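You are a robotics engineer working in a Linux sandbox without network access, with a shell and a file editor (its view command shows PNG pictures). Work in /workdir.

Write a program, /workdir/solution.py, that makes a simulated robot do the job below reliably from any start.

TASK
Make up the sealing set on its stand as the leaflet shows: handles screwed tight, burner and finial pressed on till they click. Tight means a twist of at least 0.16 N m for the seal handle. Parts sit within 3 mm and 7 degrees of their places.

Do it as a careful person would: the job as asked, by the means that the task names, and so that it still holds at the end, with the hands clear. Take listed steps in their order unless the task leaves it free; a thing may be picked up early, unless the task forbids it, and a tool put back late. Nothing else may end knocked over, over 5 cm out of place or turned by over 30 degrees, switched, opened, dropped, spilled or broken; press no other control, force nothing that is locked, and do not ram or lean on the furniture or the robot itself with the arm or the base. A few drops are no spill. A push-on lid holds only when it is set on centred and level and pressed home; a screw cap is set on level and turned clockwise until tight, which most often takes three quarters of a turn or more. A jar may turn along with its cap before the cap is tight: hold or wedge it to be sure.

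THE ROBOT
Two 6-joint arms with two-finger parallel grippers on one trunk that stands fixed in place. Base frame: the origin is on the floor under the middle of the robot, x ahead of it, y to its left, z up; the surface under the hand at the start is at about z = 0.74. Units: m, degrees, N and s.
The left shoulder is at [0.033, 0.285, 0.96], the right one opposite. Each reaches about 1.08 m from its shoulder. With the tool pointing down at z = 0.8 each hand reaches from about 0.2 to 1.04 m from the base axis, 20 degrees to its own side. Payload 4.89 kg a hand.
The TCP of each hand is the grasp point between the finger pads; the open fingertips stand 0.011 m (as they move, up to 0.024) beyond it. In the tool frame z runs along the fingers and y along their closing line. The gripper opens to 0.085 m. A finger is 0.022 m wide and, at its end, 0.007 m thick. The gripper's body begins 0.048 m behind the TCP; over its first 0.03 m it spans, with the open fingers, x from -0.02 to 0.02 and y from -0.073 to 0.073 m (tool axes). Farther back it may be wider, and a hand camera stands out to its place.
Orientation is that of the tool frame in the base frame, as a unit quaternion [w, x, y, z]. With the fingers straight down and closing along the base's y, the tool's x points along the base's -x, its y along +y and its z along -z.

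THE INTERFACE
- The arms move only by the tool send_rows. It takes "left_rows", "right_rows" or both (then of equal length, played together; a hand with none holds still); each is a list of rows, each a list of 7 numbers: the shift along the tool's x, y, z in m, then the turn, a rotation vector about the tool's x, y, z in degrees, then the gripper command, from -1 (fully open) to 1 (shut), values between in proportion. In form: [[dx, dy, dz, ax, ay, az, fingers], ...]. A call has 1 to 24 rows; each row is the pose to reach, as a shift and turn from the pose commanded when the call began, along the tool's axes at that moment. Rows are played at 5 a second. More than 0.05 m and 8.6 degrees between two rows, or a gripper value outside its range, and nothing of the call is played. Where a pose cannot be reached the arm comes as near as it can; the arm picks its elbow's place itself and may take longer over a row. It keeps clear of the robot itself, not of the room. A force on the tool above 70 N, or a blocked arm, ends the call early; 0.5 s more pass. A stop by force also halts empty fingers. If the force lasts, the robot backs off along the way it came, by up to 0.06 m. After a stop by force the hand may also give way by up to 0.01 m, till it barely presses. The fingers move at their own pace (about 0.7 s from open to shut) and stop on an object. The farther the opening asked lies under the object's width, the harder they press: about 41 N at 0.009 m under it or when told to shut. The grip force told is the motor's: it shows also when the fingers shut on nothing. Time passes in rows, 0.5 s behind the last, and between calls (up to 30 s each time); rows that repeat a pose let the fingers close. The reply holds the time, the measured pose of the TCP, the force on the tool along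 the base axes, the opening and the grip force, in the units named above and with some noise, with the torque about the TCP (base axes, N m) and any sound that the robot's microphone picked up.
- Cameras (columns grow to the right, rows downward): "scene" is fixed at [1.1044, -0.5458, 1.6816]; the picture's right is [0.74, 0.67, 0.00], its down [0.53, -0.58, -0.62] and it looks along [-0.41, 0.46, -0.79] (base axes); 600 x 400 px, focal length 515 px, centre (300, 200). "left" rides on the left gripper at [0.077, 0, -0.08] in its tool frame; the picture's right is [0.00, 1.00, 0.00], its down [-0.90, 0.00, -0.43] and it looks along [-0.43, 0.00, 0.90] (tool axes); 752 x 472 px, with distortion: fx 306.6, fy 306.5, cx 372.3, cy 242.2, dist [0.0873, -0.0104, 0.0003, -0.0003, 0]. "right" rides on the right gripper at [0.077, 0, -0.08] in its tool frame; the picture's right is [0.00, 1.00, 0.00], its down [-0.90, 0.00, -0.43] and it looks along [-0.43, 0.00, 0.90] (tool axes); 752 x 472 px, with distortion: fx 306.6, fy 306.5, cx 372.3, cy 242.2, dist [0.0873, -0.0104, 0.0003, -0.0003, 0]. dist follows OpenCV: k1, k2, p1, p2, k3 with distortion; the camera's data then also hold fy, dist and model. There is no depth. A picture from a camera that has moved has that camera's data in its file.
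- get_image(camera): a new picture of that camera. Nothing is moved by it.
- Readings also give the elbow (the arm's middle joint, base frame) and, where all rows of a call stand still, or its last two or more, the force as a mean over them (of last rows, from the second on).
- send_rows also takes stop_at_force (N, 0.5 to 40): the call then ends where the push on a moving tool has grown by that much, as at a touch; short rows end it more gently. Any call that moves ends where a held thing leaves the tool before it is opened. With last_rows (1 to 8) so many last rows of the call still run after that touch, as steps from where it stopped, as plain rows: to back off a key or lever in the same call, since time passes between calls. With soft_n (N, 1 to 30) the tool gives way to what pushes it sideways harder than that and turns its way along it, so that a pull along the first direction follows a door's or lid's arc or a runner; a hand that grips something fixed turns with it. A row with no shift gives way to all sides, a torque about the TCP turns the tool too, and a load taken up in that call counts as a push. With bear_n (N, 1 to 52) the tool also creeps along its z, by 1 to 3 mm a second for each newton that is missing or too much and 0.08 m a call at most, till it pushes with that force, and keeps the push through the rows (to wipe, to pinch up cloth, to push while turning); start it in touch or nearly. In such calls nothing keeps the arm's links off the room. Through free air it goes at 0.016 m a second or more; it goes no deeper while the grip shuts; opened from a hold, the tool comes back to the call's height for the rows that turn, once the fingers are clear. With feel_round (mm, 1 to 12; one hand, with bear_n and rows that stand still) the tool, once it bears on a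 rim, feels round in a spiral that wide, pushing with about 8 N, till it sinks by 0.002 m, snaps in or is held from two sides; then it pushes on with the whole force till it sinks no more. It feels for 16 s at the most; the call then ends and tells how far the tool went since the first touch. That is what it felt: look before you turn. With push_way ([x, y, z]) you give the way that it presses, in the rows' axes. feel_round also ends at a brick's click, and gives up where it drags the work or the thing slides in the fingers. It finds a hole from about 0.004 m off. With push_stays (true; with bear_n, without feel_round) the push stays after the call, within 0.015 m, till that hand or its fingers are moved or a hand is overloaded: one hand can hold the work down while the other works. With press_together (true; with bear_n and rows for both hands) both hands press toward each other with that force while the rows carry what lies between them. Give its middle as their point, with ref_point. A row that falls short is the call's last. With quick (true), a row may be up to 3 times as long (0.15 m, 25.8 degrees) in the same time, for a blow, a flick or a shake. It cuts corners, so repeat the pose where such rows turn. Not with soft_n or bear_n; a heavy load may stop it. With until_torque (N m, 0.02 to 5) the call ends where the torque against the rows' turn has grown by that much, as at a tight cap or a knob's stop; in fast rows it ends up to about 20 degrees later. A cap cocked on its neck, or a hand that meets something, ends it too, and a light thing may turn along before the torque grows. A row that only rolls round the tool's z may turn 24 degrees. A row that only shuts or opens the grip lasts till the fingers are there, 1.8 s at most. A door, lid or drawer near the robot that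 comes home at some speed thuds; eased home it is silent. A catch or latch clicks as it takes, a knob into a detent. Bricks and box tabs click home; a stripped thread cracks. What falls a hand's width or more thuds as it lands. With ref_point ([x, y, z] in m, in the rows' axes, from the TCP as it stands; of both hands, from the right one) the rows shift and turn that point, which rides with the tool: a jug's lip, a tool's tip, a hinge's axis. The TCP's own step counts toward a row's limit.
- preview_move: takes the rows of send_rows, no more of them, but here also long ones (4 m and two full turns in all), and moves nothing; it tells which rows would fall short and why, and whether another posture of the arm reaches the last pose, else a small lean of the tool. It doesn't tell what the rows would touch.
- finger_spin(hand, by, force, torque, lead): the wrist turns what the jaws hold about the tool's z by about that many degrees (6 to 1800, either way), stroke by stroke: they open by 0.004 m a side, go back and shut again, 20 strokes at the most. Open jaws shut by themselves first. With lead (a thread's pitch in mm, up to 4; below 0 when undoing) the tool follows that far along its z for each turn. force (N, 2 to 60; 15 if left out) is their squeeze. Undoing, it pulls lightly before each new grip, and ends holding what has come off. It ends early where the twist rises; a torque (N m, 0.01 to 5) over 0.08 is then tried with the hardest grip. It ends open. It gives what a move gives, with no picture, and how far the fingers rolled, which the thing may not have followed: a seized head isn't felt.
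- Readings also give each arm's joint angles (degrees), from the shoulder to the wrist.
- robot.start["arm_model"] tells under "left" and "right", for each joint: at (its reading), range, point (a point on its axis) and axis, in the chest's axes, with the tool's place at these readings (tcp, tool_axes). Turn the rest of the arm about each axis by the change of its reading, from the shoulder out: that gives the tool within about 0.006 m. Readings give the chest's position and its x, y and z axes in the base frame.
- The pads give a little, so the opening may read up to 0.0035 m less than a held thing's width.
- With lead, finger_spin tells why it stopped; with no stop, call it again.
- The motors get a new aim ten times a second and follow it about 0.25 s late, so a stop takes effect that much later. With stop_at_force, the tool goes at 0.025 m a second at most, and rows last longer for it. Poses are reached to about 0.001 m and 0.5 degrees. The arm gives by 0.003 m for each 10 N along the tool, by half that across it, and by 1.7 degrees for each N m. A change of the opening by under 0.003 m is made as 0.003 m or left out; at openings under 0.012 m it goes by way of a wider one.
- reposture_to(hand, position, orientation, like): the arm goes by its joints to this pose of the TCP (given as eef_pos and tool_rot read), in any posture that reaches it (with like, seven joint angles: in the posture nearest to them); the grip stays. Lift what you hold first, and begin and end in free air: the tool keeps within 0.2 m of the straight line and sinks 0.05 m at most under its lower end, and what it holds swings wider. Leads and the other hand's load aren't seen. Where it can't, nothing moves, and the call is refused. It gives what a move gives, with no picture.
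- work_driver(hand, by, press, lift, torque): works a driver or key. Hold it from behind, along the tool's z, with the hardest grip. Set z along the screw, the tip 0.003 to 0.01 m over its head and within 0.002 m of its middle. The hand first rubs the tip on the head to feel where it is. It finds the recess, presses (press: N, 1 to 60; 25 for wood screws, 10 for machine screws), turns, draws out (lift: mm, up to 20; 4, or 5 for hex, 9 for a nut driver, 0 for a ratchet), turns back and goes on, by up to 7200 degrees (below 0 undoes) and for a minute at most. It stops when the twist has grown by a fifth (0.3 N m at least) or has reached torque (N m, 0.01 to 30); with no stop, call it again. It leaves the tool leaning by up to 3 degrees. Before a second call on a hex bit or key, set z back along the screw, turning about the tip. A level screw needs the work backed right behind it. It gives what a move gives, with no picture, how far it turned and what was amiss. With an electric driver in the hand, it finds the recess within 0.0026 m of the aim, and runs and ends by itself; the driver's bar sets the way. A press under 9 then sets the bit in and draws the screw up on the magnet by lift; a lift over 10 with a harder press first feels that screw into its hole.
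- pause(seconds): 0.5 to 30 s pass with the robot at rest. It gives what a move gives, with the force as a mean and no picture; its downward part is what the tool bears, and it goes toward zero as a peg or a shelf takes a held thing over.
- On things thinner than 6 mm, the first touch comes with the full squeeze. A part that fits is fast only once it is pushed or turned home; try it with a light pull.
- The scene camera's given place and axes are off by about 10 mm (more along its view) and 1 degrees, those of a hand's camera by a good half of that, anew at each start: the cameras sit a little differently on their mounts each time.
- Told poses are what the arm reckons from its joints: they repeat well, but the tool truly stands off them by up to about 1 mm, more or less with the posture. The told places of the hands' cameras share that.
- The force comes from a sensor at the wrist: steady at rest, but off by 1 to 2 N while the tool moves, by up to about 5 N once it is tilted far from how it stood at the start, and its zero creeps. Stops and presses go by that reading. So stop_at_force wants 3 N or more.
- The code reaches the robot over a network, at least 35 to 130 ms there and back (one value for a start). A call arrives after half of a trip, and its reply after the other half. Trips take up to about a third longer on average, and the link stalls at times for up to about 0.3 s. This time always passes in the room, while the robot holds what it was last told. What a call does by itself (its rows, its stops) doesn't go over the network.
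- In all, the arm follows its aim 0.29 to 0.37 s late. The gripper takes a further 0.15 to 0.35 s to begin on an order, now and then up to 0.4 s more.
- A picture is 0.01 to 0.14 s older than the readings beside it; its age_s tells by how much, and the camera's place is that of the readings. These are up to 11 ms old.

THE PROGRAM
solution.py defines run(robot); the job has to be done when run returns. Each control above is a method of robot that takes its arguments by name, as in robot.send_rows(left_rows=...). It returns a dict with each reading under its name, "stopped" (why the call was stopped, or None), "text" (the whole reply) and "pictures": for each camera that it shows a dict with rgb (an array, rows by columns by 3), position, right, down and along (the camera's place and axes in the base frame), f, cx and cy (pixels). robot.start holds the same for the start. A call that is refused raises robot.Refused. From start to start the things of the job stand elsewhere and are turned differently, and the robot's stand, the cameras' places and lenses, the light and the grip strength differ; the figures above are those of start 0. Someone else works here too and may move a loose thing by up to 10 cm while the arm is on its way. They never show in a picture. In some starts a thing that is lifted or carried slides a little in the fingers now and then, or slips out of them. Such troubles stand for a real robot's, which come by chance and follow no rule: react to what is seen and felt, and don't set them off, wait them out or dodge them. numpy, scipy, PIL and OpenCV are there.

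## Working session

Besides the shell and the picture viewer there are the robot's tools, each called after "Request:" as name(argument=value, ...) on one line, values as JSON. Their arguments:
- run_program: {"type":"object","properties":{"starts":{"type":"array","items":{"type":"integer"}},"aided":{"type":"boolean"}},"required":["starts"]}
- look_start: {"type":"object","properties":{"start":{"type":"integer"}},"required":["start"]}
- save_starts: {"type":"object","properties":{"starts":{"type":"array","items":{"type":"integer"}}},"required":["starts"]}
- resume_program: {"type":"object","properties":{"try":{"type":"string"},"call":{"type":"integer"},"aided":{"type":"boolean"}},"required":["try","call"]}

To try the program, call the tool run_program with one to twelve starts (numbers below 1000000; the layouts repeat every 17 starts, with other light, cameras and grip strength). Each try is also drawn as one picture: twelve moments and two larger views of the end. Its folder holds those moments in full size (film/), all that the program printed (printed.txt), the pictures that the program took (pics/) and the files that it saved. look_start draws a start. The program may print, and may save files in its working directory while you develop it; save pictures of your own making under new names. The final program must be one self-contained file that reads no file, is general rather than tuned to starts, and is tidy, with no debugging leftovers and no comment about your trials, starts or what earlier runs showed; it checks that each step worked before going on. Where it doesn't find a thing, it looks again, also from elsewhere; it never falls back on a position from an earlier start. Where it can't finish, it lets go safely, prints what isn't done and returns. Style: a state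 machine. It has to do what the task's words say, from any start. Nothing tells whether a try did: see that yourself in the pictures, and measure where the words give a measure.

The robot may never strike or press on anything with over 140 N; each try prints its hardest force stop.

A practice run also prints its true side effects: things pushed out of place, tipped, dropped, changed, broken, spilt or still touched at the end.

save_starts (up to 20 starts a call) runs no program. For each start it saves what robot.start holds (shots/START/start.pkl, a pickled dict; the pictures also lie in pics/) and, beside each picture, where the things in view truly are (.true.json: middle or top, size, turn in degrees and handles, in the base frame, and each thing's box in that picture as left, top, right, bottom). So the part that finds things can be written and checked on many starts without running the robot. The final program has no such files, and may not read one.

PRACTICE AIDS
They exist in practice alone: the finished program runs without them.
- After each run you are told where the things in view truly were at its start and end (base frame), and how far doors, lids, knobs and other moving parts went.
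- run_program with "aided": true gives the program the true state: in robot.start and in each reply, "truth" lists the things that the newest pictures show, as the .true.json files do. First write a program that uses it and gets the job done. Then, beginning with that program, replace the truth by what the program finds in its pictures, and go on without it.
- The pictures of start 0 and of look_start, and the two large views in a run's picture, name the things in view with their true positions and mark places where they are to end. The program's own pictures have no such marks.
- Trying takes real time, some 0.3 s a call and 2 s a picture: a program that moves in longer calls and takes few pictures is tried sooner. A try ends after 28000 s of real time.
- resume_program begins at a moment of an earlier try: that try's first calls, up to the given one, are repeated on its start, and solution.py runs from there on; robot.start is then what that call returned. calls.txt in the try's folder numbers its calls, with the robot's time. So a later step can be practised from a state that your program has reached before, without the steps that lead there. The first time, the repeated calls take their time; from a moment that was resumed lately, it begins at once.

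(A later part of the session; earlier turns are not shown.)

View /workdir/dev/img/t.png

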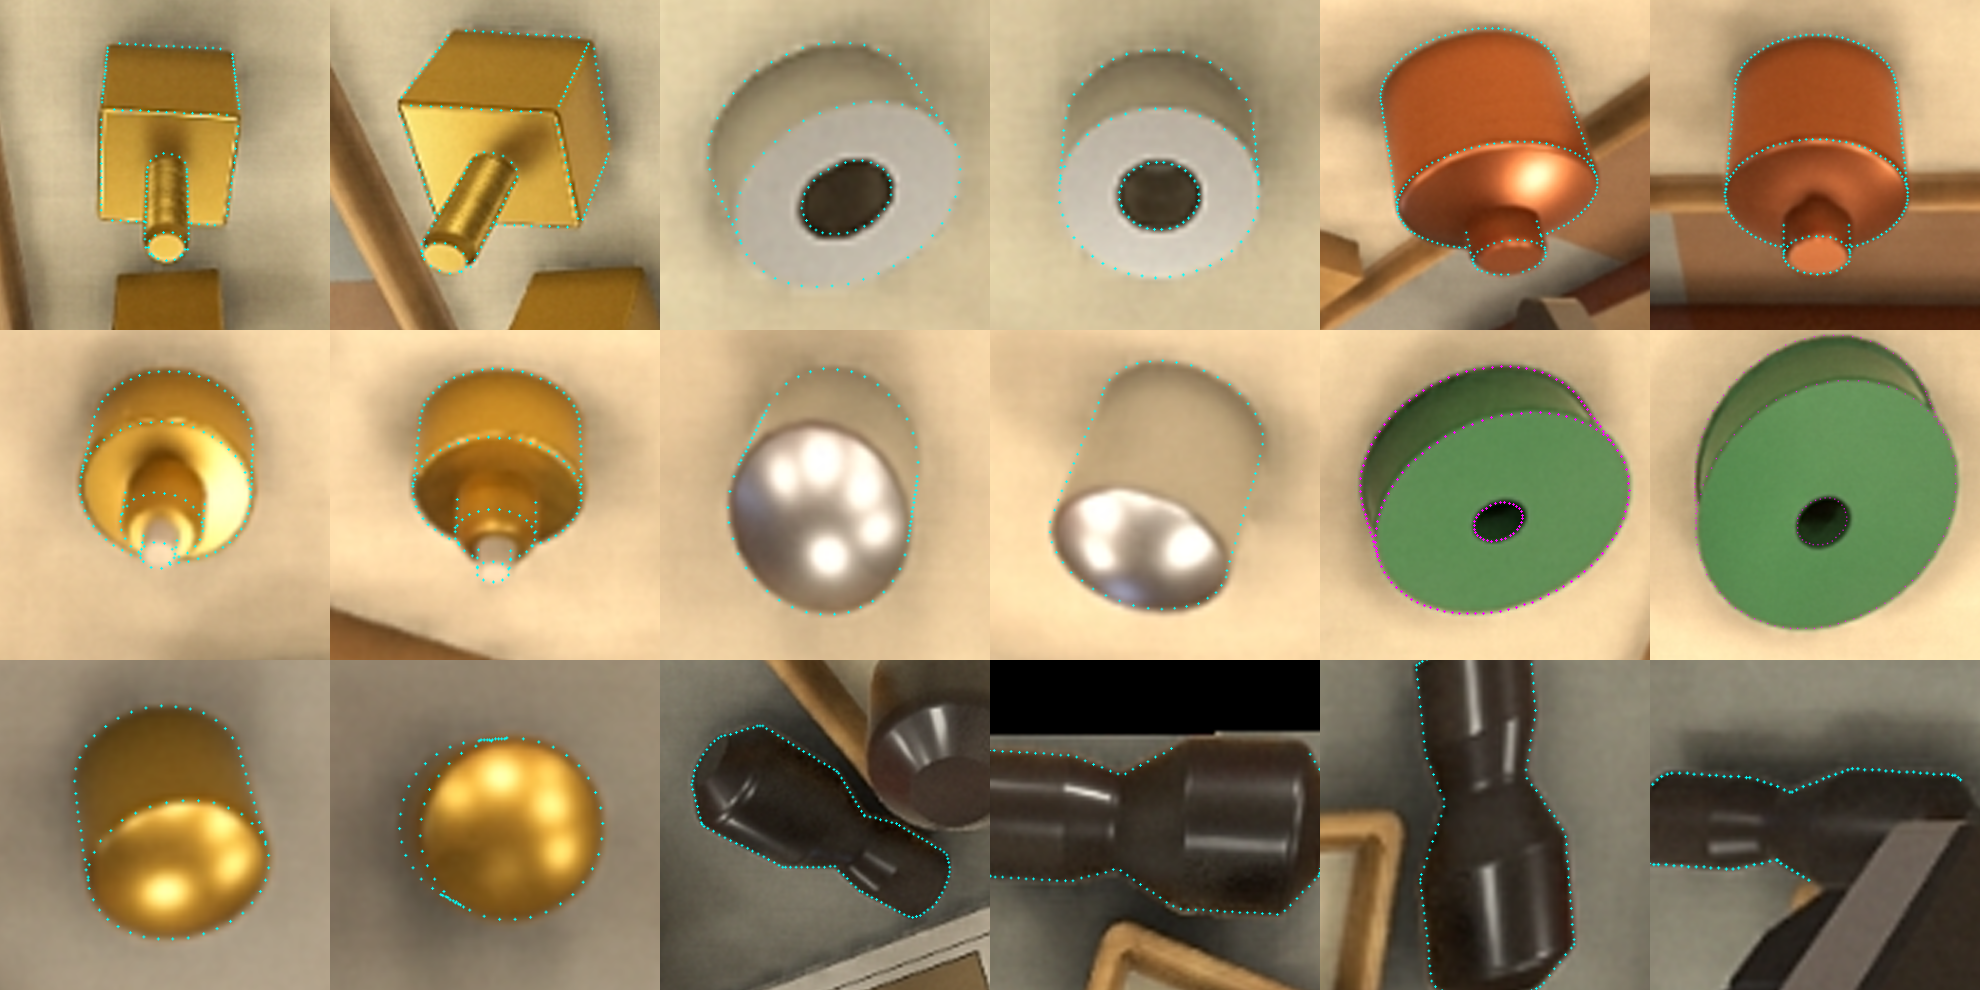

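```bash
cd /workdir; ls -la . src dev; wc -l src/*.py
```

```text
.:
total 44
drwxr-xr-x  8 agent agent 4096 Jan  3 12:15 .
drwxr-xr-x 22 root  root  4096 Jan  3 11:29 ..
drwxr-xr-x  3 agent agent 4096 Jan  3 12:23 dev
drwxr-xr-x  2 agent agent 4096 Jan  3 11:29 pics
drwxr-xr-x 21 agent agent 4096 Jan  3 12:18 runs
drwxr-xr-x 27 agent agent 4096 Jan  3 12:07 shots
-rw-r--r--  1 agent agent 5855 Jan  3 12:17 solution.py
drwxr-xr-x  2 agent agent 4096 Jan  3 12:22 src
drwxr-xr-x  3 agent agent 4096 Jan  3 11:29 start0

dev:
total 104
drwxr-xr-x 3 agent agent  4096 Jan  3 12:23 .
drwxr-xr-x 8 agent agent  4096 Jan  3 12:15 ..
-rw-r--r-- 1 agent agent 23458 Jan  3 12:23 _all.py
-rw-r--r-- 1 agent agent  1111 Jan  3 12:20 ba.py
-rw-r--r-- 1 agent agent  4045 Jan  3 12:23 cal.pkl
-rw-r--r-- 1 agent agent   564 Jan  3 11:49 e1.py
-rw-r--r-- 1 agent agent  1178 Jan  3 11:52 e2.py
-rw-r--r-- 1 agent agent  1527 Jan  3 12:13 e3.py
-rw-r--r-- 1 agent agent  2428 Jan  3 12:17 e4.py
-rw-r--r-- 1 agent agent   956 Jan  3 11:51 geo.py
drwxr-xr-x 2 agent agent  4096 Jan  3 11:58 img
-rw-r--r-- 1 agent agent   703 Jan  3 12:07 kin.py
-rw-r--r-- 1 agent agent  1931 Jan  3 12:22 lib.py
-rw-r--r-- 1 agent agent   520 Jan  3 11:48 m1.py
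-rw-r--r-- 1 agent agent  4493 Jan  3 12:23 shapeopt.py
-rw-r--r-- 1 agent agent  4016 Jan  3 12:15 standfit.py
-rw-r--r-- 1 agent agent   905 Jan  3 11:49 t1.py
-rw-r--r-- 1 agent agent  1048 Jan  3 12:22 t_cal.py
-rw-r--r-- 1 agent agent  1293 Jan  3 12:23 t_shape.py
-rw-r--r-- 1 agent agent  2724 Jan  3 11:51 xlib.py

src:
total 36
drwxr-xr-x 2 agent agent  4096 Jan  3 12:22 .
drwxr-xr-x 8 agent agent  4096 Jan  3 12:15 ..
-rw-r--r-- 1 agent agent 10392 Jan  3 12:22 a_head.py
-rw-r--r-- 1 agent agent  1450 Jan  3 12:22 b_shapes.py
-rw-r--r-- 1 agent agent 11616 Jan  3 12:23 c_view.py
  249 src/a_head.py
   29 src/b_shapes.py
  244 src/c_view.py
  522 total
```

```bash
cd /workdir; cat src/a_head.py src/b_shapes.py
```

```text
"""Makes up the sealing set on its stand, in the order of the leaflet.

Every thing on the table has a 3D model that is fitted to the edges in the hand cameras' pictures. The cameras are
calibrated on the stand. A state machine takes the parts one by one: find, grasp, carry, insert, fasten, check.
"""
import itertools
from dataclasses import dataclass

import cv2
import numpy as np
from scipy.optimize import least_squares
from scipy.spatial.transform import Rotation

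MM = 0.001
X, Y, Z = np.eye(3)
TABLE_Z = 0.74
STAND_HEIGHT = 28 * MM
TRAY_FLOOR = 5 * MM


# ---------------------------------------------------------------- geometry

def turn(axis, degrees):
    return Rotation.from_rotvec(np.multiply(axis, degrees), degrees=True).as_matrix()


def unit(v):
    return v / np.maximum(np.linalg.norm(v, axis=-1, keepdims=True), 1e-12)


def length(v):
    return float(np.linalg.norm(v))


def bearing(v):
    return float(np.degrees(np.arctan2(v[1], v[0])))


def angle_between(a, b):
    return float(np.degrees(np.arctan2(length(np.cross(a, b)), a @ b)))


def swing(a, b):
    """The shortest rotation that takes direction a to direction b."""
    return turn(unit(np.cross(a, b)), angle_between(a, b))


def wrap(degrees, period=360):
    return (degrees + period / 2) % period - period / 2


class Pose:
    def __init__(self, p=(0, 0, 0), R=np.eye(3)):
        self.p, self.R = np.array(p, float), np.array(R, float)

    def __matmul__(self, other):
        return Pose(self.out(other.p), self.R @ other.R)

    def inverse(self):
        return Pose(-self.p @ self.R, self.R.T)

    def out(self, points):
        return np.asarray(points) @ self.R.T + self.p

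    def into(self, points):
        return (np.asarray(points) - self.p) @ self.R

    def shifted(self, by):
        return Pose(self.p + by, self.R)

    def turned(self, R, about):
        return Pose(about + R @ (self.p - about), R @ self.R)


def flat_pose(x, y, z, yaw=0.0):
    return Pose((x, y, z), turn(Z, yaw))


def line(a, b, step, margin=0.0):
    """Points along a straight edge, with its direction."""
    a, b = np.array(a, float), np.array(b, float)
    count = max(int(length(b - a) * (1 - 2 * margin) / step), 1)
    share = margin + (1 - 2 * margin) * (np.arange(count) + 0.5) / count
    return a + share[:, None] * (b - a), np.tile(unit(b - a), (count, 1))


def circle(centre, radius, step):
    angles = np.linspace(0, 2 * np.pi, max(int(2 * np.pi * radius / step), 10), endpoint=False)
    outward = np.c_[np.cos(angles), np.sin(angles), 0 * angles]
    return np.add(centre, radius * outward), np.cross(Z, outward)


class Box:
    def __init__(self, x, y, z):
        """Spans along the three axes, in mm."""
        self.low, self.high = np.sort([x, y, z], axis=1).T * MM
        self.corners = np.array(list(itertools.product(*zip(self.low, self.high))))

    def distance(self, points):
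        beyond = np.maximum(self.low - points, points - self.high)
        return np.linalg.norm(np.maximum(beyond, 0), axis=-1) + np.minimum(beyond.max(axis=-1), 0)

    def contains(self, points, margin):
        return ((points > self.low - margin) & (points < self.high + margin)).all(axis=-1)

    def edges(self, eye, step):
        seen = [eye < self.low, eye > self.high]
        found = []
        for along, i, j in itertools.product(range(3), (0, 1), (0, 1)):
            u, v = (along + 1) % 3, (along + 2) % 3
            if seen[i][u] or seen[j][v]:
                a, b = self.low.copy(), self.high.copy()
                a[u] = b[u] = (self.low, self.high)[i][u]
                a[v] = b[v] = (self.low, self.high)[j][v]
                found.append(line(a, b, step, 0.06))
        return found

    def hulls(self):
        return [self.corners]

    def skin(self, step):
        grid = [np.linspace(a, b, int(np.ceil((b - a) / step)) + 1) for a, b in zip(self.low, self.high)]
        points = np.stack(np.meshgrid(*grid), axis=-1).reshape(-1, 3)
        return points[~self.contains(points, -1e-6)]


class Lathe:
    def __init__(self, *profile, at=(0, 0)):
        """A solid of revolution from (radius, height) pairs in mm, bottom to top."""
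        self.radii, self.heights = np.array(profile, float).T * MM
        self.centre = np.array([*at, 0.0]) * MM
        self.outline = np.c_[np.r_[0, self.radii, 0], np.r_[self.heights[0], self.heights, self.heights[-1]]]
        self.normals = unit(np.diff(self.outline, axis=0)[:, ::-1] * [1, -1])
        reach = self.radii.max()
        self.low = self.centre + [-reach, -reach, self.heights[0]]
        self.high = self.centre + [reach, reach, self.heights[-1]]

    def distance(self, points):
        local = points - self.centre
        section = np.stack([np.hypot(local[..., 0], local[..., 1]), local[..., 2]], axis=-1)[..., None, :]
        start, side = self.outline[:-1], np.diff(self.outline, axis=0)
        share = np.clip(((section - start) * side).sum(axis=-1) / (side ** 2).sum(axis=-1), 0, 1)
        gap = np.linalg.norm(section - start - share[..., None] * side, axis=-1).min(axis=-1)
        return np.where(self.contains(points, 0), -gap, gap)

    def contains(self, points, margin):
        local = points - self.centre
        height = local[..., 2]
        return ((height > self.heights[0] - margin) & (height < self.heights[-1] + margin)
                & (np.hypot(local[..., 0], local[..., 1]) < np.interp(height, self.heights, self.radii) + margin))

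    def edges(self, eye, step):
        eye = eye - self.centre
        found = []
        for k, (radius, height) in enumerate(zip(self.radii, self.heights)):
            below, above = self.normals[k], self.normals[k + 1]
            if below[0] * above[1] - below[1] * above[0] > 0:
                points, tangents = circle([0, 0, height], radius, step)
                sight = np.c_[points[:, :2] @ eye[:2] / radius - radius, eye[2] - points[:, 2]]
                low_seen, high_seen = sight @ below > 0, sight @ above > 0
                keep = low_seen | high_seen if below @ above < 0.55 else low_seen != high_seen
                found.append((points[keep] + self.centre, tangents[keep]))
        for (r0, z0), (r1, z1), normal in zip(self.outline[1:-2], self.outline[2:-1], self.normals[1:-1]):
            spread = (normal[0] * r0 - normal[1] * (eye[2] - z0)) / max(normal[0] * length(eye[:2]), 1e-9)
            if abs(spread) < 1 and z1 - z0 > step / 2:
                for side in (-1, 1):
                    angle = np.arctan2(eye[1], eye[0]) + side * np.arccos(spread)
                    outward = np.array([np.cos(angle), np.sin(angle), 0])
                    found.append(line(self.centre + r0 * outward + z0 * Z, self.centre + r1 * outward + z1 * Z, step))
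        return found

    def hulls(self):
        rings = [circle(self.centre + z * Z, r, r / 3)[0] for r, z in zip(self.radii, self.heights)]
        return [np.vstack(pair) for pair in zip(rings, rings[1:])]

    def skin(self, step):
        heights = np.unique(np.r_[self.heights, np.arange(self.heights[0], self.heights[-1], step)])
        return np.vstack([circle(self.centre + z * Z, np.interp(z, self.heights, self.radii), step)[0]
                          for z in heights])


class Shape:
    """Pieces that make up a thing, and rims: edges of openings, drawn anticlockwise about the darker side."""

    def __init__(self, *pieces, rims=(), step=1.5 * MM, outlined=True):
        self.pieces, self.rims, self.step, self.outlined = pieces, list(rims), step, outlined
        self.low = np.min([piece.low for piece in pieces], axis=0)
        self.high = np.max([piece.high for piece in pieces], axis=0)
        self.middle = (self.low + self.high) / 2
        self.height = self.high[2]
        self.size = length(self.high - self.middle)


def round_rim(x, y, z, radius, step=1.5):
    return circle(np.array([x, y, z]) * MM, radius * MM, step * MM)


def square_rim(x, y, z, half_x, half_y, step=2.0, dark_inside=True):
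    corners = np.array([[x + i * half_x, y + j * half_y, z] for i, j in ((-1, -1), (1, -1), (1, 1), (-1, 1))]) * MM
    corners = corners if dark_inside else corners[::-1]
    sides = [line(a, b, step * MM, min(0.15, 2 * MM / length(b - a))) for a, b in zip(corners, np.roll(corners, -1, 0))]
    return tuple(np.vstack(each) for each in zip(*sides))


class Thing:
    def __init__(self, kind, pose):
        self.kind, self.pose, self.shape = kind, pose, SHAPES[kind]

    @property
    def middle(self):
        return self.pose.out(self.shape.middle)

    @property
    def axis(self):
        return self.pose.R[:, 2]

    def at(self, pose):
        return Thing(self.kind, pose)

    def distance(self, points):
        local = self.pose.into(points)
        return np.min([piece.distance(local) for piece in self.shape.pieces], axis=0)

    def skin(self, step=4 * MM):
        return self.pose.out(np.vstack([piece.skin(step) for piece in self.shape.pieces]))

    def edges(self, eye):
        """Points and directions of the edges that face the eye, and which of them are rims."""
        shape, eye = self.shape, self.pose.into(eye)
        outline = [e for piece in shape.pieces for e in piece.edges(eye, shape.step)] if shape.outlined else []
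        rims = [rim for rim in shape.rims if eye[2] > rim[0][0, 2] + 10 * MM]
        points, tangents = (np.vstack(each) for each in zip((np.zeros((0, 3)),) * 2, *outline, *rims))
        is_rim = np.arange(len(points)) >= sum(len(edge[0]) for edge in outline)
        return self.pose.out(points), tangents @ self.pose.R.T, is_rim

    def hides(self, points, eye, margin):
        """Which of the points lie behind this thing, seen from the eye."""
        hidden = np.zeros(len(points), bool)
        start = self.pose.into(points)
        sight = unit(self.pose.into(eye) - start) + 1e-12
        for piece in self.shape.pieces:
            a, b = (piece.low - margin - start) / sight, (piece.high + margin - start) / sight
            enter, leave = np.maximum(np.minimum(a, b).max(axis=1), 0), np.maximum(a, b).min(axis=1)
            hit = leave > enter
            if isinstance(piece, Lathe) and hit.any():
                way = enter[hit, None] + (leave - enter)[hit, None] * np.linspace(0, 1, 30)
                hit[hit] = piece.contains(start[hit, None] + way[..., None] * sight[hit, None], margin).any(axis=1)
            hidden |= hit
        return hidden


# ---------------------------------------------------------------- the things (mm)

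SOCKETS = [(-98, 45), (-36, 45), (26, 45)]
WELL = (94, 43)
BATON_HOLES = [(-100, -50), (-58, -50), (-16, -50), (26, -50)]
SPINDLE = (88, -42)

SPOOL = Shape(Lathe((20.5, 0), (20.5, 17)), rims=[round_rim(0, 0, 17, 4.2)])
BATON = Shape(Box((-6, 6), (-6, 6), (0, 90)), step=2 * MM)
SHAPES = {
    'stand': Shape(Box((-130, 130), (-85, 85), (0, 28)), Lathe((3.5, 28), (3.5, 74), at=SPINDLE), outlined=False,
                   rims=[square_rim(0, 0, 28, 130, 85, 6, dark_inside=False), round_rim(*WELL, 28, 22.6, 2.5),
                         *(square_rim(x, y, 28, 13.5, 13.5, 2.5) for x, y in SOCKETS),
                         *(square_rim(x, y, 28, 6.6, 6.6) for x, y in BATON_HOLES)]),
    'die': Shape(Box((-13, 13), (-13, 13), (0, 24)), Lathe((4, 24), (4, 48), (3.2, 49))),
    'ferrule': Shape(Lathe((10.5, 0), (10.5, 12)), rims=[round_rim(0, 0, 12, 4.5)]),
    'handle': Shape(Lathe((9.5, 0), (10.5, 18), (8, 28), (13, 42), (14, 60), (8, 68))),
    'lamp': Shape(Lathe((22, 0), (22, 30), (8, 38), (7.5, 38.1), (7.5, 49))),
    'burner': Shape(Lathe((12, 0), (12, 13), (5, 13.1), (5, 22), (2.5, 22.1), (2.5, 28))),
    'snuffer': Shape(Lathe((9.5, 0), (9.5, 24), (5, 26))),
    'green spool': SPOOL,
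    'red spool': SPOOL,
    'finial': Shape(Lathe((8.5, 0), (8.5, 16), (4, 18))),
    'red baton': BATON,
    'green baton': BATON,
    'blue baton': BATON,
}
```

```bash
cd /workdir; cat src/c_view.py
```

```text
# ---------------------------------------------------------------- the gripper

OPEN = 0.085
CAMERA_AXES = np.array([[0, 1, 0], [-0.9028, 0, -0.4301], [-0.4301, 0, 0.9028]]).T


def fingertip(opening):
    """How far the fingertips stand beyond the TCP at this opening."""
    return np.sqrt(0.0575 ** 2 - (opening / 2 - 0.0057) ** 2) - 0.033


def finger_boxes(opening):
    inner, tip = opening / 2 / MM, fingertip(opening) / MM
    spans = [((-11, 11), (inner, inner + 7.5), (tip - 38, tip)),
             ((-11, 11), (inner, inner + 13), (tip - 38, tip - 20)),
             ((-14, 14), (inner, inner + 31), (tip - 58, tip - 35)),
             ((-20, 20), (0, max(inner + 31, 66)), (-95, tip - 55))]
    return [Box(x, np.multiply(y, side), z) for x, y, z in spans for side in (-1, 1)]


# ---------------------------------------------------------------- pictures

class View:
    """A picture. mount is the camera's error of place (mm) and turn (degrees), shared by all its pictures."""

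    def __init__(self, picture, mount=None, camera_in_tool=None, opening=OPEN):
        self.rgb = picture['rgb'].astype(np.float32)
        axes = np.c_[picture['right'], picture['down'], picture['along']]
        self.told = Pose(picture['position'], Rotation.from_matrix(axes).as_matrix())
        self.focal = np.array([picture['f'], picture.get('fy', picture['f'])])
        self.centre = np.array([picture['cx'], picture['cy']]) - 0.5
        self.distortion = picture.get('dist', np.zeros(5))
        self.mount = np.zeros(6) if mount is None else mount
        self.tool = None if camera_in_tool is None else self.told @ camera_in_tool.inverse()
        self.opening = opening
        self.carried = []
        self.update()

    def camera(self, mount):
        return self.told @ Pose(mount[:3] * MM, turn(mount[3:], 1))

    def update(self):
        """Takes over the mount's present values, and masks the fingers."""
        self.pose = self.camera(self.mount)
        self.free = np.ones(self.rgb.shape[:2], np.uint8)
        if self.tool is not None:
            for box in finger_boxes(self.opening):
                self.fill(self.free, self.tool.out(box.skin(10 * MM)), 0)
        self.free = cv2.erode(self.free, np.ones((9, 9), np.uint8), borderValue=0)

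    def project(self, points, pose=None):
        local = (pose or self.pose).into(points)
        depth = np.maximum(local[..., 2], 1e-4)
        x, y = np.clip(local[..., 0] / depth, -2, 2), np.clip(local[..., 1] / depth, -1.4, 1.4)
        k1, k2, p1, p2, k3 = self.distortion
        r2 = x * x + y * y
        gain = 1 + r2 * (k1 + r2 * (k2 + r2 * k3))
        bent = [x * gain + 2 * p1 * x * y + p2 * (r2 + 2 * x * x), y * gain + p1 * (r2 + 2 * y * y) + 2 * p2 * x * y]
        return np.stack(bent, axis=-1) * self.focal + self.centre

    def fill(self, image, points, value):
        corners = np.round(self.project(points) * 16).astype(np.int32)
        cv2.fillConvexPoly(image, cv2.convexHull(corners), value, shift=4)

    def sample(self, pixels, image=None, method=cv2.INTER_LINEAR):
        """Values at pixel positions of any array shape; zero outside the picture."""
        image = self.rgb if image is None else image
        flat = pixels.reshape(-1, 2)
        padded = np.zeros((len(flat) // 1024 + 1, 1024, 2), np.float32)
        padded.reshape(-1, 2)[:len(flat)] = flat
        values = cv2.remap(image, padded, None, method).reshape(-1, *image.shape[2:])
        return values[:len(flat)].reshape(*pixels.shape[:-1], *image.shape[2:])

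    def shows(self, pixels):
        return self.sample(pixels, self.free, cv2.INTER_NEAREST) > 0

    def visible(self, thing, points, others):
        """Which of a thing's points neither the fingers, the thing itself nor other things hide."""
        pixels = self.project(points)
        if thing in self.carried:
            seen = ((pixels > 4) & (pixels < np.subtract(self.rgb.shape[1::-1], 5))).all(axis=1)
        else:
            seen = self.shows(pixels)
        eye = self.pose.p
        way = thing.middle - eye
        seen &= ~thing.hides(points, eye, -0.3 * MM)
        for other in [*others, *self.carried]:
            nearest = eye + way * np.clip((other.middle - eye) @ way / (way @ way), 0, 1)
            if other is not thing and length(other.middle - nearest) < other.shape.size + thing.shape.size:
                seen &= ~other.hides(points + unit(eye - points) * 2 * MM, eye, 0.8 * MM)
        return seen


@dataclass
class Trace:
    """Edge points of a model and where a picture shows them, along their normals."""
    view: View
    points: np.ndarray
    normals: np.ndarray
    found: np.ndarray
    weights: np.ndarray

    def misses(self, pose, camera=None):
        return ((self.view.project(pose.out(self.points), camera) - self.found) * self.normals).sum(axis=1)


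def trace(view, thing, others, reach):
    """Looks for each visible edge point of the thing within reach pixels across the edge."""
    points, tangents, is_rim = thing.edges(view.pose.p)
    seen = view.visible(thing, points, others)
    points, tangents, is_rim = points[seen], tangents[seen], is_rim[seen]
    pixels = view.project(points)
    along = view.project(points + 0.1 * MM * tangents) - pixels
    normals = unit(along)[:, ::-1] * [-1, 1]
    offsets = np.arange(-reach - 1.5, reach + 1.6, 0.5)
    across = pixels[:, None] + offsets[:, None] * normals[:, None]
    strips = [view.sample(across + side * unit(along)[:, None], method=cv2.INTER_CUBIC) for side in (-1, 0, 1)]
    profile = sum(strips) / 3
    change = (profile[:, 2:] - profile[:, :-2]) * 100 / (profile[:, 1:-1].mean(axis=2, keepdims=True) + 40)
    slope = np.where(is_rim[:, None], change.mean(axis=2), np.sqrt((change ** 2).mean(axis=2)))
    before, here, after = slope[:, :-2], slope[:, 1:-1], slope[:, 2:]
    offsets = offsets[2:-2]
    peaks = np.where((here >= before) & (here > after), np.maximum(here, 0), 0)
    best = np.argmax(np.sqrt(peaks) * np.exp(-0.5 * (offsets / reach) ** 2), axis=1)
    before, here, after, peak = (values[np.arange(len(best)), best] for values in (before, here, after, peaks))
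    shift = offsets[best] + np.clip(0.25 * (before - after) / np.minimum(before - 2 * here + after, -1e-6), -0.3, 0.3)
    weights = np.clip((peak - 1.2) / 3, 0, 1)
    return Trace(view, thing.pose.into(points), normals, pixels + shift[:, None] * normals, weights)


def support(traces, pose, within=1.0):
    """The share of the visible edge points that the pictures bear out, and their number."""
    agree = np.concatenate([np.sqrt(t.weights) * (np.abs(t.misses(pose)) < within) for t in traces])
    return float(agree.sum() / max(len(agree), 1)), len(agree)


def fit(thing, views, others, shift_mm, turn_degrees, reaches=(6, 3, 1.5), axes=np.eye(3)):
    """Moves the thing onto its edges in the pictures and returns their support. shift_mm and turn_degrees tell how
    uncertain its pose is along and about each of the axes."""
    first, pivot = thing.pose, thing.middle
    scales = np.r_[np.multiply(shift_mm, MM), turn_degrees]
    free = np.flatnonzero(scales)
    change = np.zeros(6)

    def posed(values):
        amounts = values * scales
        return first.turned(turn(axes @ amounts[3:], 1), pivot).shifted(axes @ amounts[:3])

    for reach in reaches:
        traces = [trace(view, thing, others, reach) for view in views]
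        traces = [t for t in traces if len(t.points)]
        if not traces:
            return 0.0, 0

        def misses(values):
            pose = posed(values)
            return np.concatenate([t.misses(pose) for t in traces])

        now = misses(change)
        slopes = np.stack([(misses(change + 1e-3 * np.eye(6)[k]) - now) * 1e3 for k in free], axis=1)
        trust = np.concatenate([t.weights for t in traces])
        step = np.zeros(len(free))
        for width in np.geomspace(reach, max(reach / 4, 0.4), 6):
            weighted = slopes.T * trust / (1 + ((now + slopes @ step) / width) ** 2) ** 2
            step = -np.linalg.solve(weighted @ slopes + np.eye(len(free)), weighted @ now + change[free])
        change[free] += step
        thing.pose = posed(change)
    return support(traces, thing.pose)


def calibrate(stand, views, mount):
    """Finds the stand's pose and the camera's mount error together, from several of its pictures."""
    start = np.r_[stand.pose.p[:2] / MM, TABLE_Z / MM, bearing(stand.pose.R[:, 0]), np.zeros(6)]
    spread = np.array([30, 30, 0.02, 10, 8, 8, 10, 1, 1, 1])
    values = start.copy()

    def solve(traces, width):
        def misses(v):
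            pose = flat_pose(*v[:3] * MM, v[3])
            return np.concatenate([t.misses(pose, t.view.camera(v[4:])) * t.weights for t in traces]
                                  + [(v - start) / spread * width])
        return least_squares(misses, values, loss='soft_l1', f_scale=width, x_scale=spread).x

    singles = []
    for view in views:
        single = stand.at(stand.pose)
        match_stand(single, view, 30 * MM, 6)
        share, count = fit(single, [view], [], (20, 20, 20), (1.5, 1.5, 5), (8, 5, 3, 2))
        if share > 0.6 and count > 100:
            singles.append(trace(view, single, [], 2))
    if len(singles) < 3:
        return False
    values = solve(singles, 1.0)
    for reach in (2.5, 1.5):
        mount[:] = values[4:]
        stand.pose = flat_pose(*values[:3] * MM, values[3])
        for view in views:
            view.update()
        traces = [trace(view, stand, [], reach) for view in views]
        values = solve(traces, 0.3)
    mount[:] = values[4:]
    stand.pose = flat_pose(*values[:3] * MM, values[3])
    for view in views:
        view.update()
    return support(traces, stand.pose, 0.6)[0] > 0.6


def stand_template(cell):
    """The stand's top from above: light wood with dark holes and a darker surround."""
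    x, y = np.meshgrid(np.arange(-138, 138.1, cell / MM), np.arange(-93, 93.1, cell / MM))
    template = np.where((np.abs(x) < 130) & (np.abs(y) < 85), 1, 0.55)
    for holes, half in ((SOCKETS, 13.5), (BATON_HOLES, 6.6)):
        for hole_x, hole_y in holes:
            template[(np.abs(x - hole_x) < half) & (np.abs(y - hole_y) < half)] = 0
    template[np.hypot(x - WELL[0], y - WELL[1]) < 22.6] = 0.1
    return template.astype(np.float32)


def match_stand(stand, view, within, degrees, cell=3 * MM):
    """Moves the stand to where its pattern best matches the picture, near its present pose. Returns the match."""
    template = stand_template(cell)
    rows, columns = template.shape
    margin = int(within / cell)
    half = int(np.hypot(rows, columns) / 2 + 1.42 * margin) + 2
    grid = np.stack(np.meshgrid(*[np.arange(-half, half + 1) * cell] * 2, [STAND_HEIGHT]), axis=-1)[:, :, 0]
    pixels = view.project(stand.pose.out(grid))
    shown = view.shows(pixels)
    if not shown.any():
        return 0.0
    light = np.log(view.sample(pixels, cv2.GaussianBlur(view.rgb[..., 1], (0, 0), 0.8)) + 30)
    light[~shown] = np.percentile(light[shown], 70)
    size = np.array([columns, rows]) + 2 * margin
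    best = (-1.0, stand.pose)
    for yaw in np.arange(-degrees, degrees + 0.1, 3):
        R = turn(Z, yaw)
        warp = np.c_[R[:2, :2], half - R[:2, :2] @ (size - 1) / 2]
        turned = cv2.warpAffine(light, warp, size, flags=cv2.INTER_LINEAR | cv2.WARP_INVERSE_MAP)
        _, score, _, spot = cv2.minMaxLoc(cv2.matchTemplate(turned, template, cv2.TM_CCOEFF_NORMED))
        if score > best[0]:
            best = score, stand.pose @ Pose(R @ np.r_[np.subtract(spot, margin) * cell, 0], R)
    stand.pose = best[1]
    return best[0]
```

```bash
cd /workdir; cat dev/lib.py dev/xlib.py dev/kin.py dev/e4.py dev/t_cal.py
```

```text
"""dev helper: loads src/*.py into one namespace"""
import glob,pickle,json,os,time,sys
exec(compile(''.join(open(f).read() for f in sorted(glob.glob('/workdir/src/*.py'))),'/workdir/dev/_all.py','exec'))
open('/workdir/dev/_all.py','w').write(''.join(open(f).read() for f in sorted(glob.glob('/workdir/src/*.py'))))
np.set_printoptions(precision=2,suppress=True,linewidth=200)
CIT={'left':Pose((.0771,.0005,-.0783),CAMERA_AXES),'right':Pose((.0773,-.0005,-.0797),CAMERA_AXES)}
def loadview(f,mounts):
    d=pickle.load(open(f,'rb')); c=list(d['pictures'])[0]
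    if c=='scene': return View(d['pictures'][c])
    v=View(d['pictures'][c],mounts[c],CIT[c],d['last'][c+'_grip_width']); v.name=f; v.side=c; return v
def truth(s):
    T={}
    for c in ['scene','left','right']:
        for t in json.load(open(f'/workdir/shots/{s}/pics/000_{c}.true.json'))['things']: T[(t['name'],tuple(t['centre']))]=t
    return list(T.values())
def overlay(view,things,centre=None,half=60,zoom=5,others=(),mask=False):
    im=view.rgb[:,:,::-1].astype(np.uint8).copy()
    if mask:
        im[cv2.morphologyEx(view.free,cv2.MORPH_GRADIENT,np.ones((2,2),np.uint8))>0]=(255,0,255)
    if centre is None: o=np.zeros(2); sz=np.array(im.shape[1::-1])
    else: o=np.round(view.project(centre))-half; sz=np.array([2*half]*2)
    M=np.array([[zoom,0,(-o[0]+.5)*zoom-.5],[0,zoom,(-o[1]+.5)*zoom-.5]],float)
    im=cv2.warpAffine(im,M,tuple(int(a) for a in sz*zoom),flags=cv2.INTER_CUBIC)
    for t in things:
        P,_,_=t.edges(view.pose.p); P=P[view.visible(t,P,others)]
        for u in view.project(P)@M[:,:2].T+M[:,2]: cv2.circle(im,tuple(int(a) for a in np.round(u)),1 if zoom>2 else 0,(255,255,0) if 'green' not in t.kind else (255,0,255),-1)
    return im
def sheet(ims,n,f='/workdir/dev/img/t.png'):
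    ims=list(ims); ims+=[np.zeros_like(ims[0])]*(-len(ims)%n)
    cv2.imwrite(f,np.vstack([np.hstack(ims[i:i+n]) for i in range(0,len(ims),n)]))
import numpy as np, time, pickle, os, cv2
from scipy.spatial.transform import Rotation as Rot
DOWN=np.array([[-1.,0,0],[0,1,0],[0,0,-1]])
def q2R(q): return Rot.from_quat([q[1],q[2],q[3],q[0]]).as_matrix()
def Rz(d): return Rot.from_euler('z',d,degrees=True).as_matrix()
def Ry(d): return Rot.from_euler('y',d,degrees=True).as_matrix()
def Rx(d): return Rot.from_euler('x',d,degrees=True).as_matrix()
def ori(yaw,pitch=0,roll=0): return Rz(yaw)@DOWN@Ry(pitch)@Rx(roll)
def gcmd(w): return float(np.clip(1-2*w/0.085,-1,1))
def brief(r,s):
    return f"t={r['time_s']} p={r[s+'_eef_pos']} q={r[s+'_tool_rot']} F={r[s+'_force']} T={r[s+'_ft_torque']} w={r[s+'_grip_width']} gf={r[s+'_grip_force']} j={r[s+'_joint angles']} stop={r['stopped']}"
def extra(r):
    return [l for l in r['text'].split('\n') if not l.startswith(("left_","right_","chest","time_s")) and "joints allow" not in l]
N=[0]
class Arm:
    def __init__(s,robot,side):
        s.robot=robot; s.side=side; s.r=robot.start; s.sync()
        s.g=gcmd(s.r[side+'_grip_width']) if s.r[side+'_grip_force']<5 else 1.0
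    def sync(s):
        s.p=np.array(s.r[s.side+'_eef_pos']); s.R=q2R(s.r[s.side+'_tool_rot'])
    def move(s,p=None,R=None,g=None,v=0.045,w=8,hold=0,show=True,**kw):
        p=s.p if p is None else np.array(p,float); R=s.R if R is None else R
        if g is not None: s.g=g
        rv=Rot.from_matrix(s.R.T@R).as_rotvec(degrees=True)
        n=int(max(1,np.ceil(np.linalg.norm(p-s.p)/v),np.ceil(np.linalg.norm(rv)/w)))
        p0,R0=s.p.copy(),s.R.copy()
        P=[(p0+(p-p0)*i/n,R0@Rot.from_rotvec(rv*i/n,degrees=True).as_matrix()) for i in range(1,n+1)]
        P+=[P[-1]]*hold
        for k in range(0,len(P),24):
            ch=P[k:k+24]
            rows=[[*map(float,s.R.T@(a-s.p)),*map(float,Rot.from_matrix(s.R.T@b).as_rotvec(degrees=True)),s.g] for a,b in ch]
            t=time.time()
            s.r=s.robot.send_rows(**{s.side+'_rows':rows},**kw)
            s.p,s.R=ch[-1]
            if show: print(s.side,'move',np.round(p,4),kw,brief(s.r,s.side),extra(s.r),list(s.r.get('pictures',{})),'%.1fs'%(time.time()-t))
            if s.r["stopped"] or kw.get("bear_n") or kw.get("soft_n") or "out of reach" in s.r["text"]:
                s.sync()
                if s.r['stopped']: break
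        return s.r
    def look(s,name,cam=None):
        cam=cam or s.side
        t=time.time()
        r=s.robot.get_image(camera=cam)
        d={k:v for k,v in r.items()}
        d['last']={k:v for k,v in s.r.items() if k!='pictures'}
        pickle.dump(d,open(name+'.pkl','wb'))
        cv2.imwrite(name+'.png',r['pictures'][cam]['rgb'][:,:,::-1])
        if N[0]==0: print(r['text'],r.keys(),time.time()-t)
        N[0]+=1
        return r
import numpy as np
def ik(side,p,R):
    m=np.array([1,1 if side=='right' else -1,1.])
    p=np.array(p)*m; z=R[:,2]*m; x=R[:,0]*m
    W=p-0.242*z-[0.06,-0.42,0.96]
    q1=np.arctan2(W[1],W[0])-np.arcsin(0.134/np.hypot(W[0],W[1]))
    f=np.array([np.cos(q1),np.sin(q1),0]); n=np.array([-f[1],f[0],0])
    a=np.cross(z,n); a/=np.linalg.norm(a)
    V=W-0.1*a; r,h=V@f,V[2]; d=np.hypot(r,h)
    c=(d*d-0.425**2-0.392**2)/(2*0.425*0.392)
    if abs(c)>1: return None
    q3=np.arccos(c); q2=np.arctan2(r,h)-np.arctan2(0.392*np.sin(q3),0.425+0.392*np.cos(q3))
    q4=q2+q3+np.pi/2-np.arctan2(a@f,a[2])
    q5=np.arccos(z@n)
    q6=np.arctan2(np.cross(a,-x)@z,a@-x)
    return np.degrees([q1,q2,q3,q4,q5,q6])
CAM=np.array([0.077,0,-0.08])
def rv(v): return Rot.from_rotvec(v).as_matrix()
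def path(side,p0,R0,p1,R1,s):
    ax=np.cross(R0[:,2],R1[:,2]); sw=ax/max(np.linalg.norm(ax),1e-9)*np.arctan2(np.linalg.norm(ax),R0[:,2]@R1[:,2])
    T=(rv(sw)@R0).T@R1; tw=np.arctan2(T[1,0],T[0,0])
    q0,q1=ik(side,p0,R0),ik(side,p1,R1)
    want=np.radians(q1[5]-q0[5])*(1 if side=='right' else -1)
    tw+=2*np.pi*np.round((want-tw)/2/np.pi)
    return [(p0+(p1-p0)*t,rv(sw*t)@R0@rv([0,0,tw*t])) for t in s],np.degrees(np.hypot(np.linalg.norm(sw),tw))
def go(A,p,Rm,v=0.075,w=22,g=-1):
    A.sync(); p=np.array(p,float)
    _,ang=path(A.side,A.p,A.R,p,Rm,[])
    e=max(np.linalg.norm(p-A.p)/v,ang/w)
    n=1
    while True:
        st=np.minimum(np.minimum(0.55*np.arange(1,n+1),0.22*np.arange(n,0,-1)**1.4),1)
        if st.sum()>=e: break
        n+=1
    P,_=path(A.side,A.p,A.R,p,Rm,np.r_[np.cumsum(st)/st.sum(),1])
    rows=[[*map(float,A.R.T@(a-A.p)),*map(float,Rot.from_matrix(A.R.T@b).as_rotvec(degrees=True)),g] for a,b in P]
    A.r=A.robot.send_rows(**{A.side+'_rows':rows},quick=True); A.sync(); A.g=g
LOG=open('log.txt','w')
def view(A,name,X,yaw,pitch,d):
    Rm=ori(yaw,pitch); p=np.array(X)-Rm@(CAM+d*np.array([-0.25,0,0.968]))
    for k in range(40):
        q=ik(A.side,p,Rm)
        if q is not None and q[2]>22: break
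        b=np.array([0.06,-0.42 if A.side=='right' else 0.42,0]); dd=(p-b)*[1,1,0]; p=p-0.01*dd/np.linalg.norm(dd)
    go(A,p,Rm); r=A.look(name); print(name,np.round(p,4),k,brief(A.r,A.side),extra(A.r),r['pictures'][A.side]['position'],file=LOG,flush=True)
def run(robot):
    N[0]=1
    S=[t for t in robot.start['truth'] if 'stand' in t['name']]
    sx,sy=S[0]['centre'][:2]
    pickle.dump(robot.start,open('start.pkl','wb'))
    R=Arm(robot,'right'); L=Arm(robot,'left')
    go(R,[R.p[0],min(R.p[1],sy-0.3),1.07],R.R)
    for A,n,m in ((L,'L',1),(R,'R',-1)):
        az=np.degrees(np.arctan2(sy-0.42*m,sx-0.06))
        view(A,n+'0',[sx-0.02,sy+m*0.31,0.75],0,0,0.36)
        view(A,n+'1',[sx-0.08,sy+m*0.28,0.75],m*70,0,0.30)
        view(A,n+'2',[sx+0.07,sy+m*0.28,0.75],m*110,0,0.28)
        view(A,n+'3',[sx,sy,0.762],az+m*100,0,0.25)
        view(A,n+'4',[sx,sy,0.762],az,0,0.25)
        view(A,n+'5',[sx,sy,0.762],az-m*100,0,0.25)
        view(A,n+'6',[sx,sy,0.762],az-m*30,25,0.25)
        if m==1: go(L,[0.45,max(sy+0.45,0.45),1.05],ori(0))
    R.look('S','scene')
    print(time.strftime('%X'))
import sys; sys.path.insert(0,'/workdir/dev')
from lib import *
out={}
for s in (0,1,2,4,5,6,8,9,11,12,14,16):
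    st=pickle.load(open(f'runs/007_start{s}/start.pkl','rb')); tr=truth(s)[0]
    t0=time.time(); res=[]
    for c in ('scene','left','right'):
        v=View(st['pictures'][c],None,CIT.get(c)); S=Thing('stand',flat_pose(.75,.05,TABLE_Z))
        sc=match_stand(S,v,0.36,180,5*MM); res.append((sc,S))
    print(s,[(round(a,2),((b.pose.p[:2]-tr['centre'][:2])*1000).round().tolist(),round(wrap(bearing(b.pose.R[:,0])-tr['yaw']))) for a,b in res],'%.1fs'%(time.time()-t0))
    S=max(res,key=lambda r:r[0])[1]
    M={'left':np.zeros(6),'right':np.zeros(6)}
    for side in M:
        V=[loadview(f'runs/007_start{s}/{side[0].upper()}{i}.pkl',M) for i in range(7)]
        t0=time.time(); ok=calibrate(S,V,M[side])
        print('    ',side,ok,(S.pose.p-[*tr['centre'][:2],.74])*1000,round(wrap(bearing(S.pose.R[:,0])-tr['yaw']),2),M[side],'%.1fs'%(time.time()-t0))
    out[s]=(M,S.pose.p,S.pose.R)
pickle.dump(out,open('dev/cal.pkl','wb'))
```

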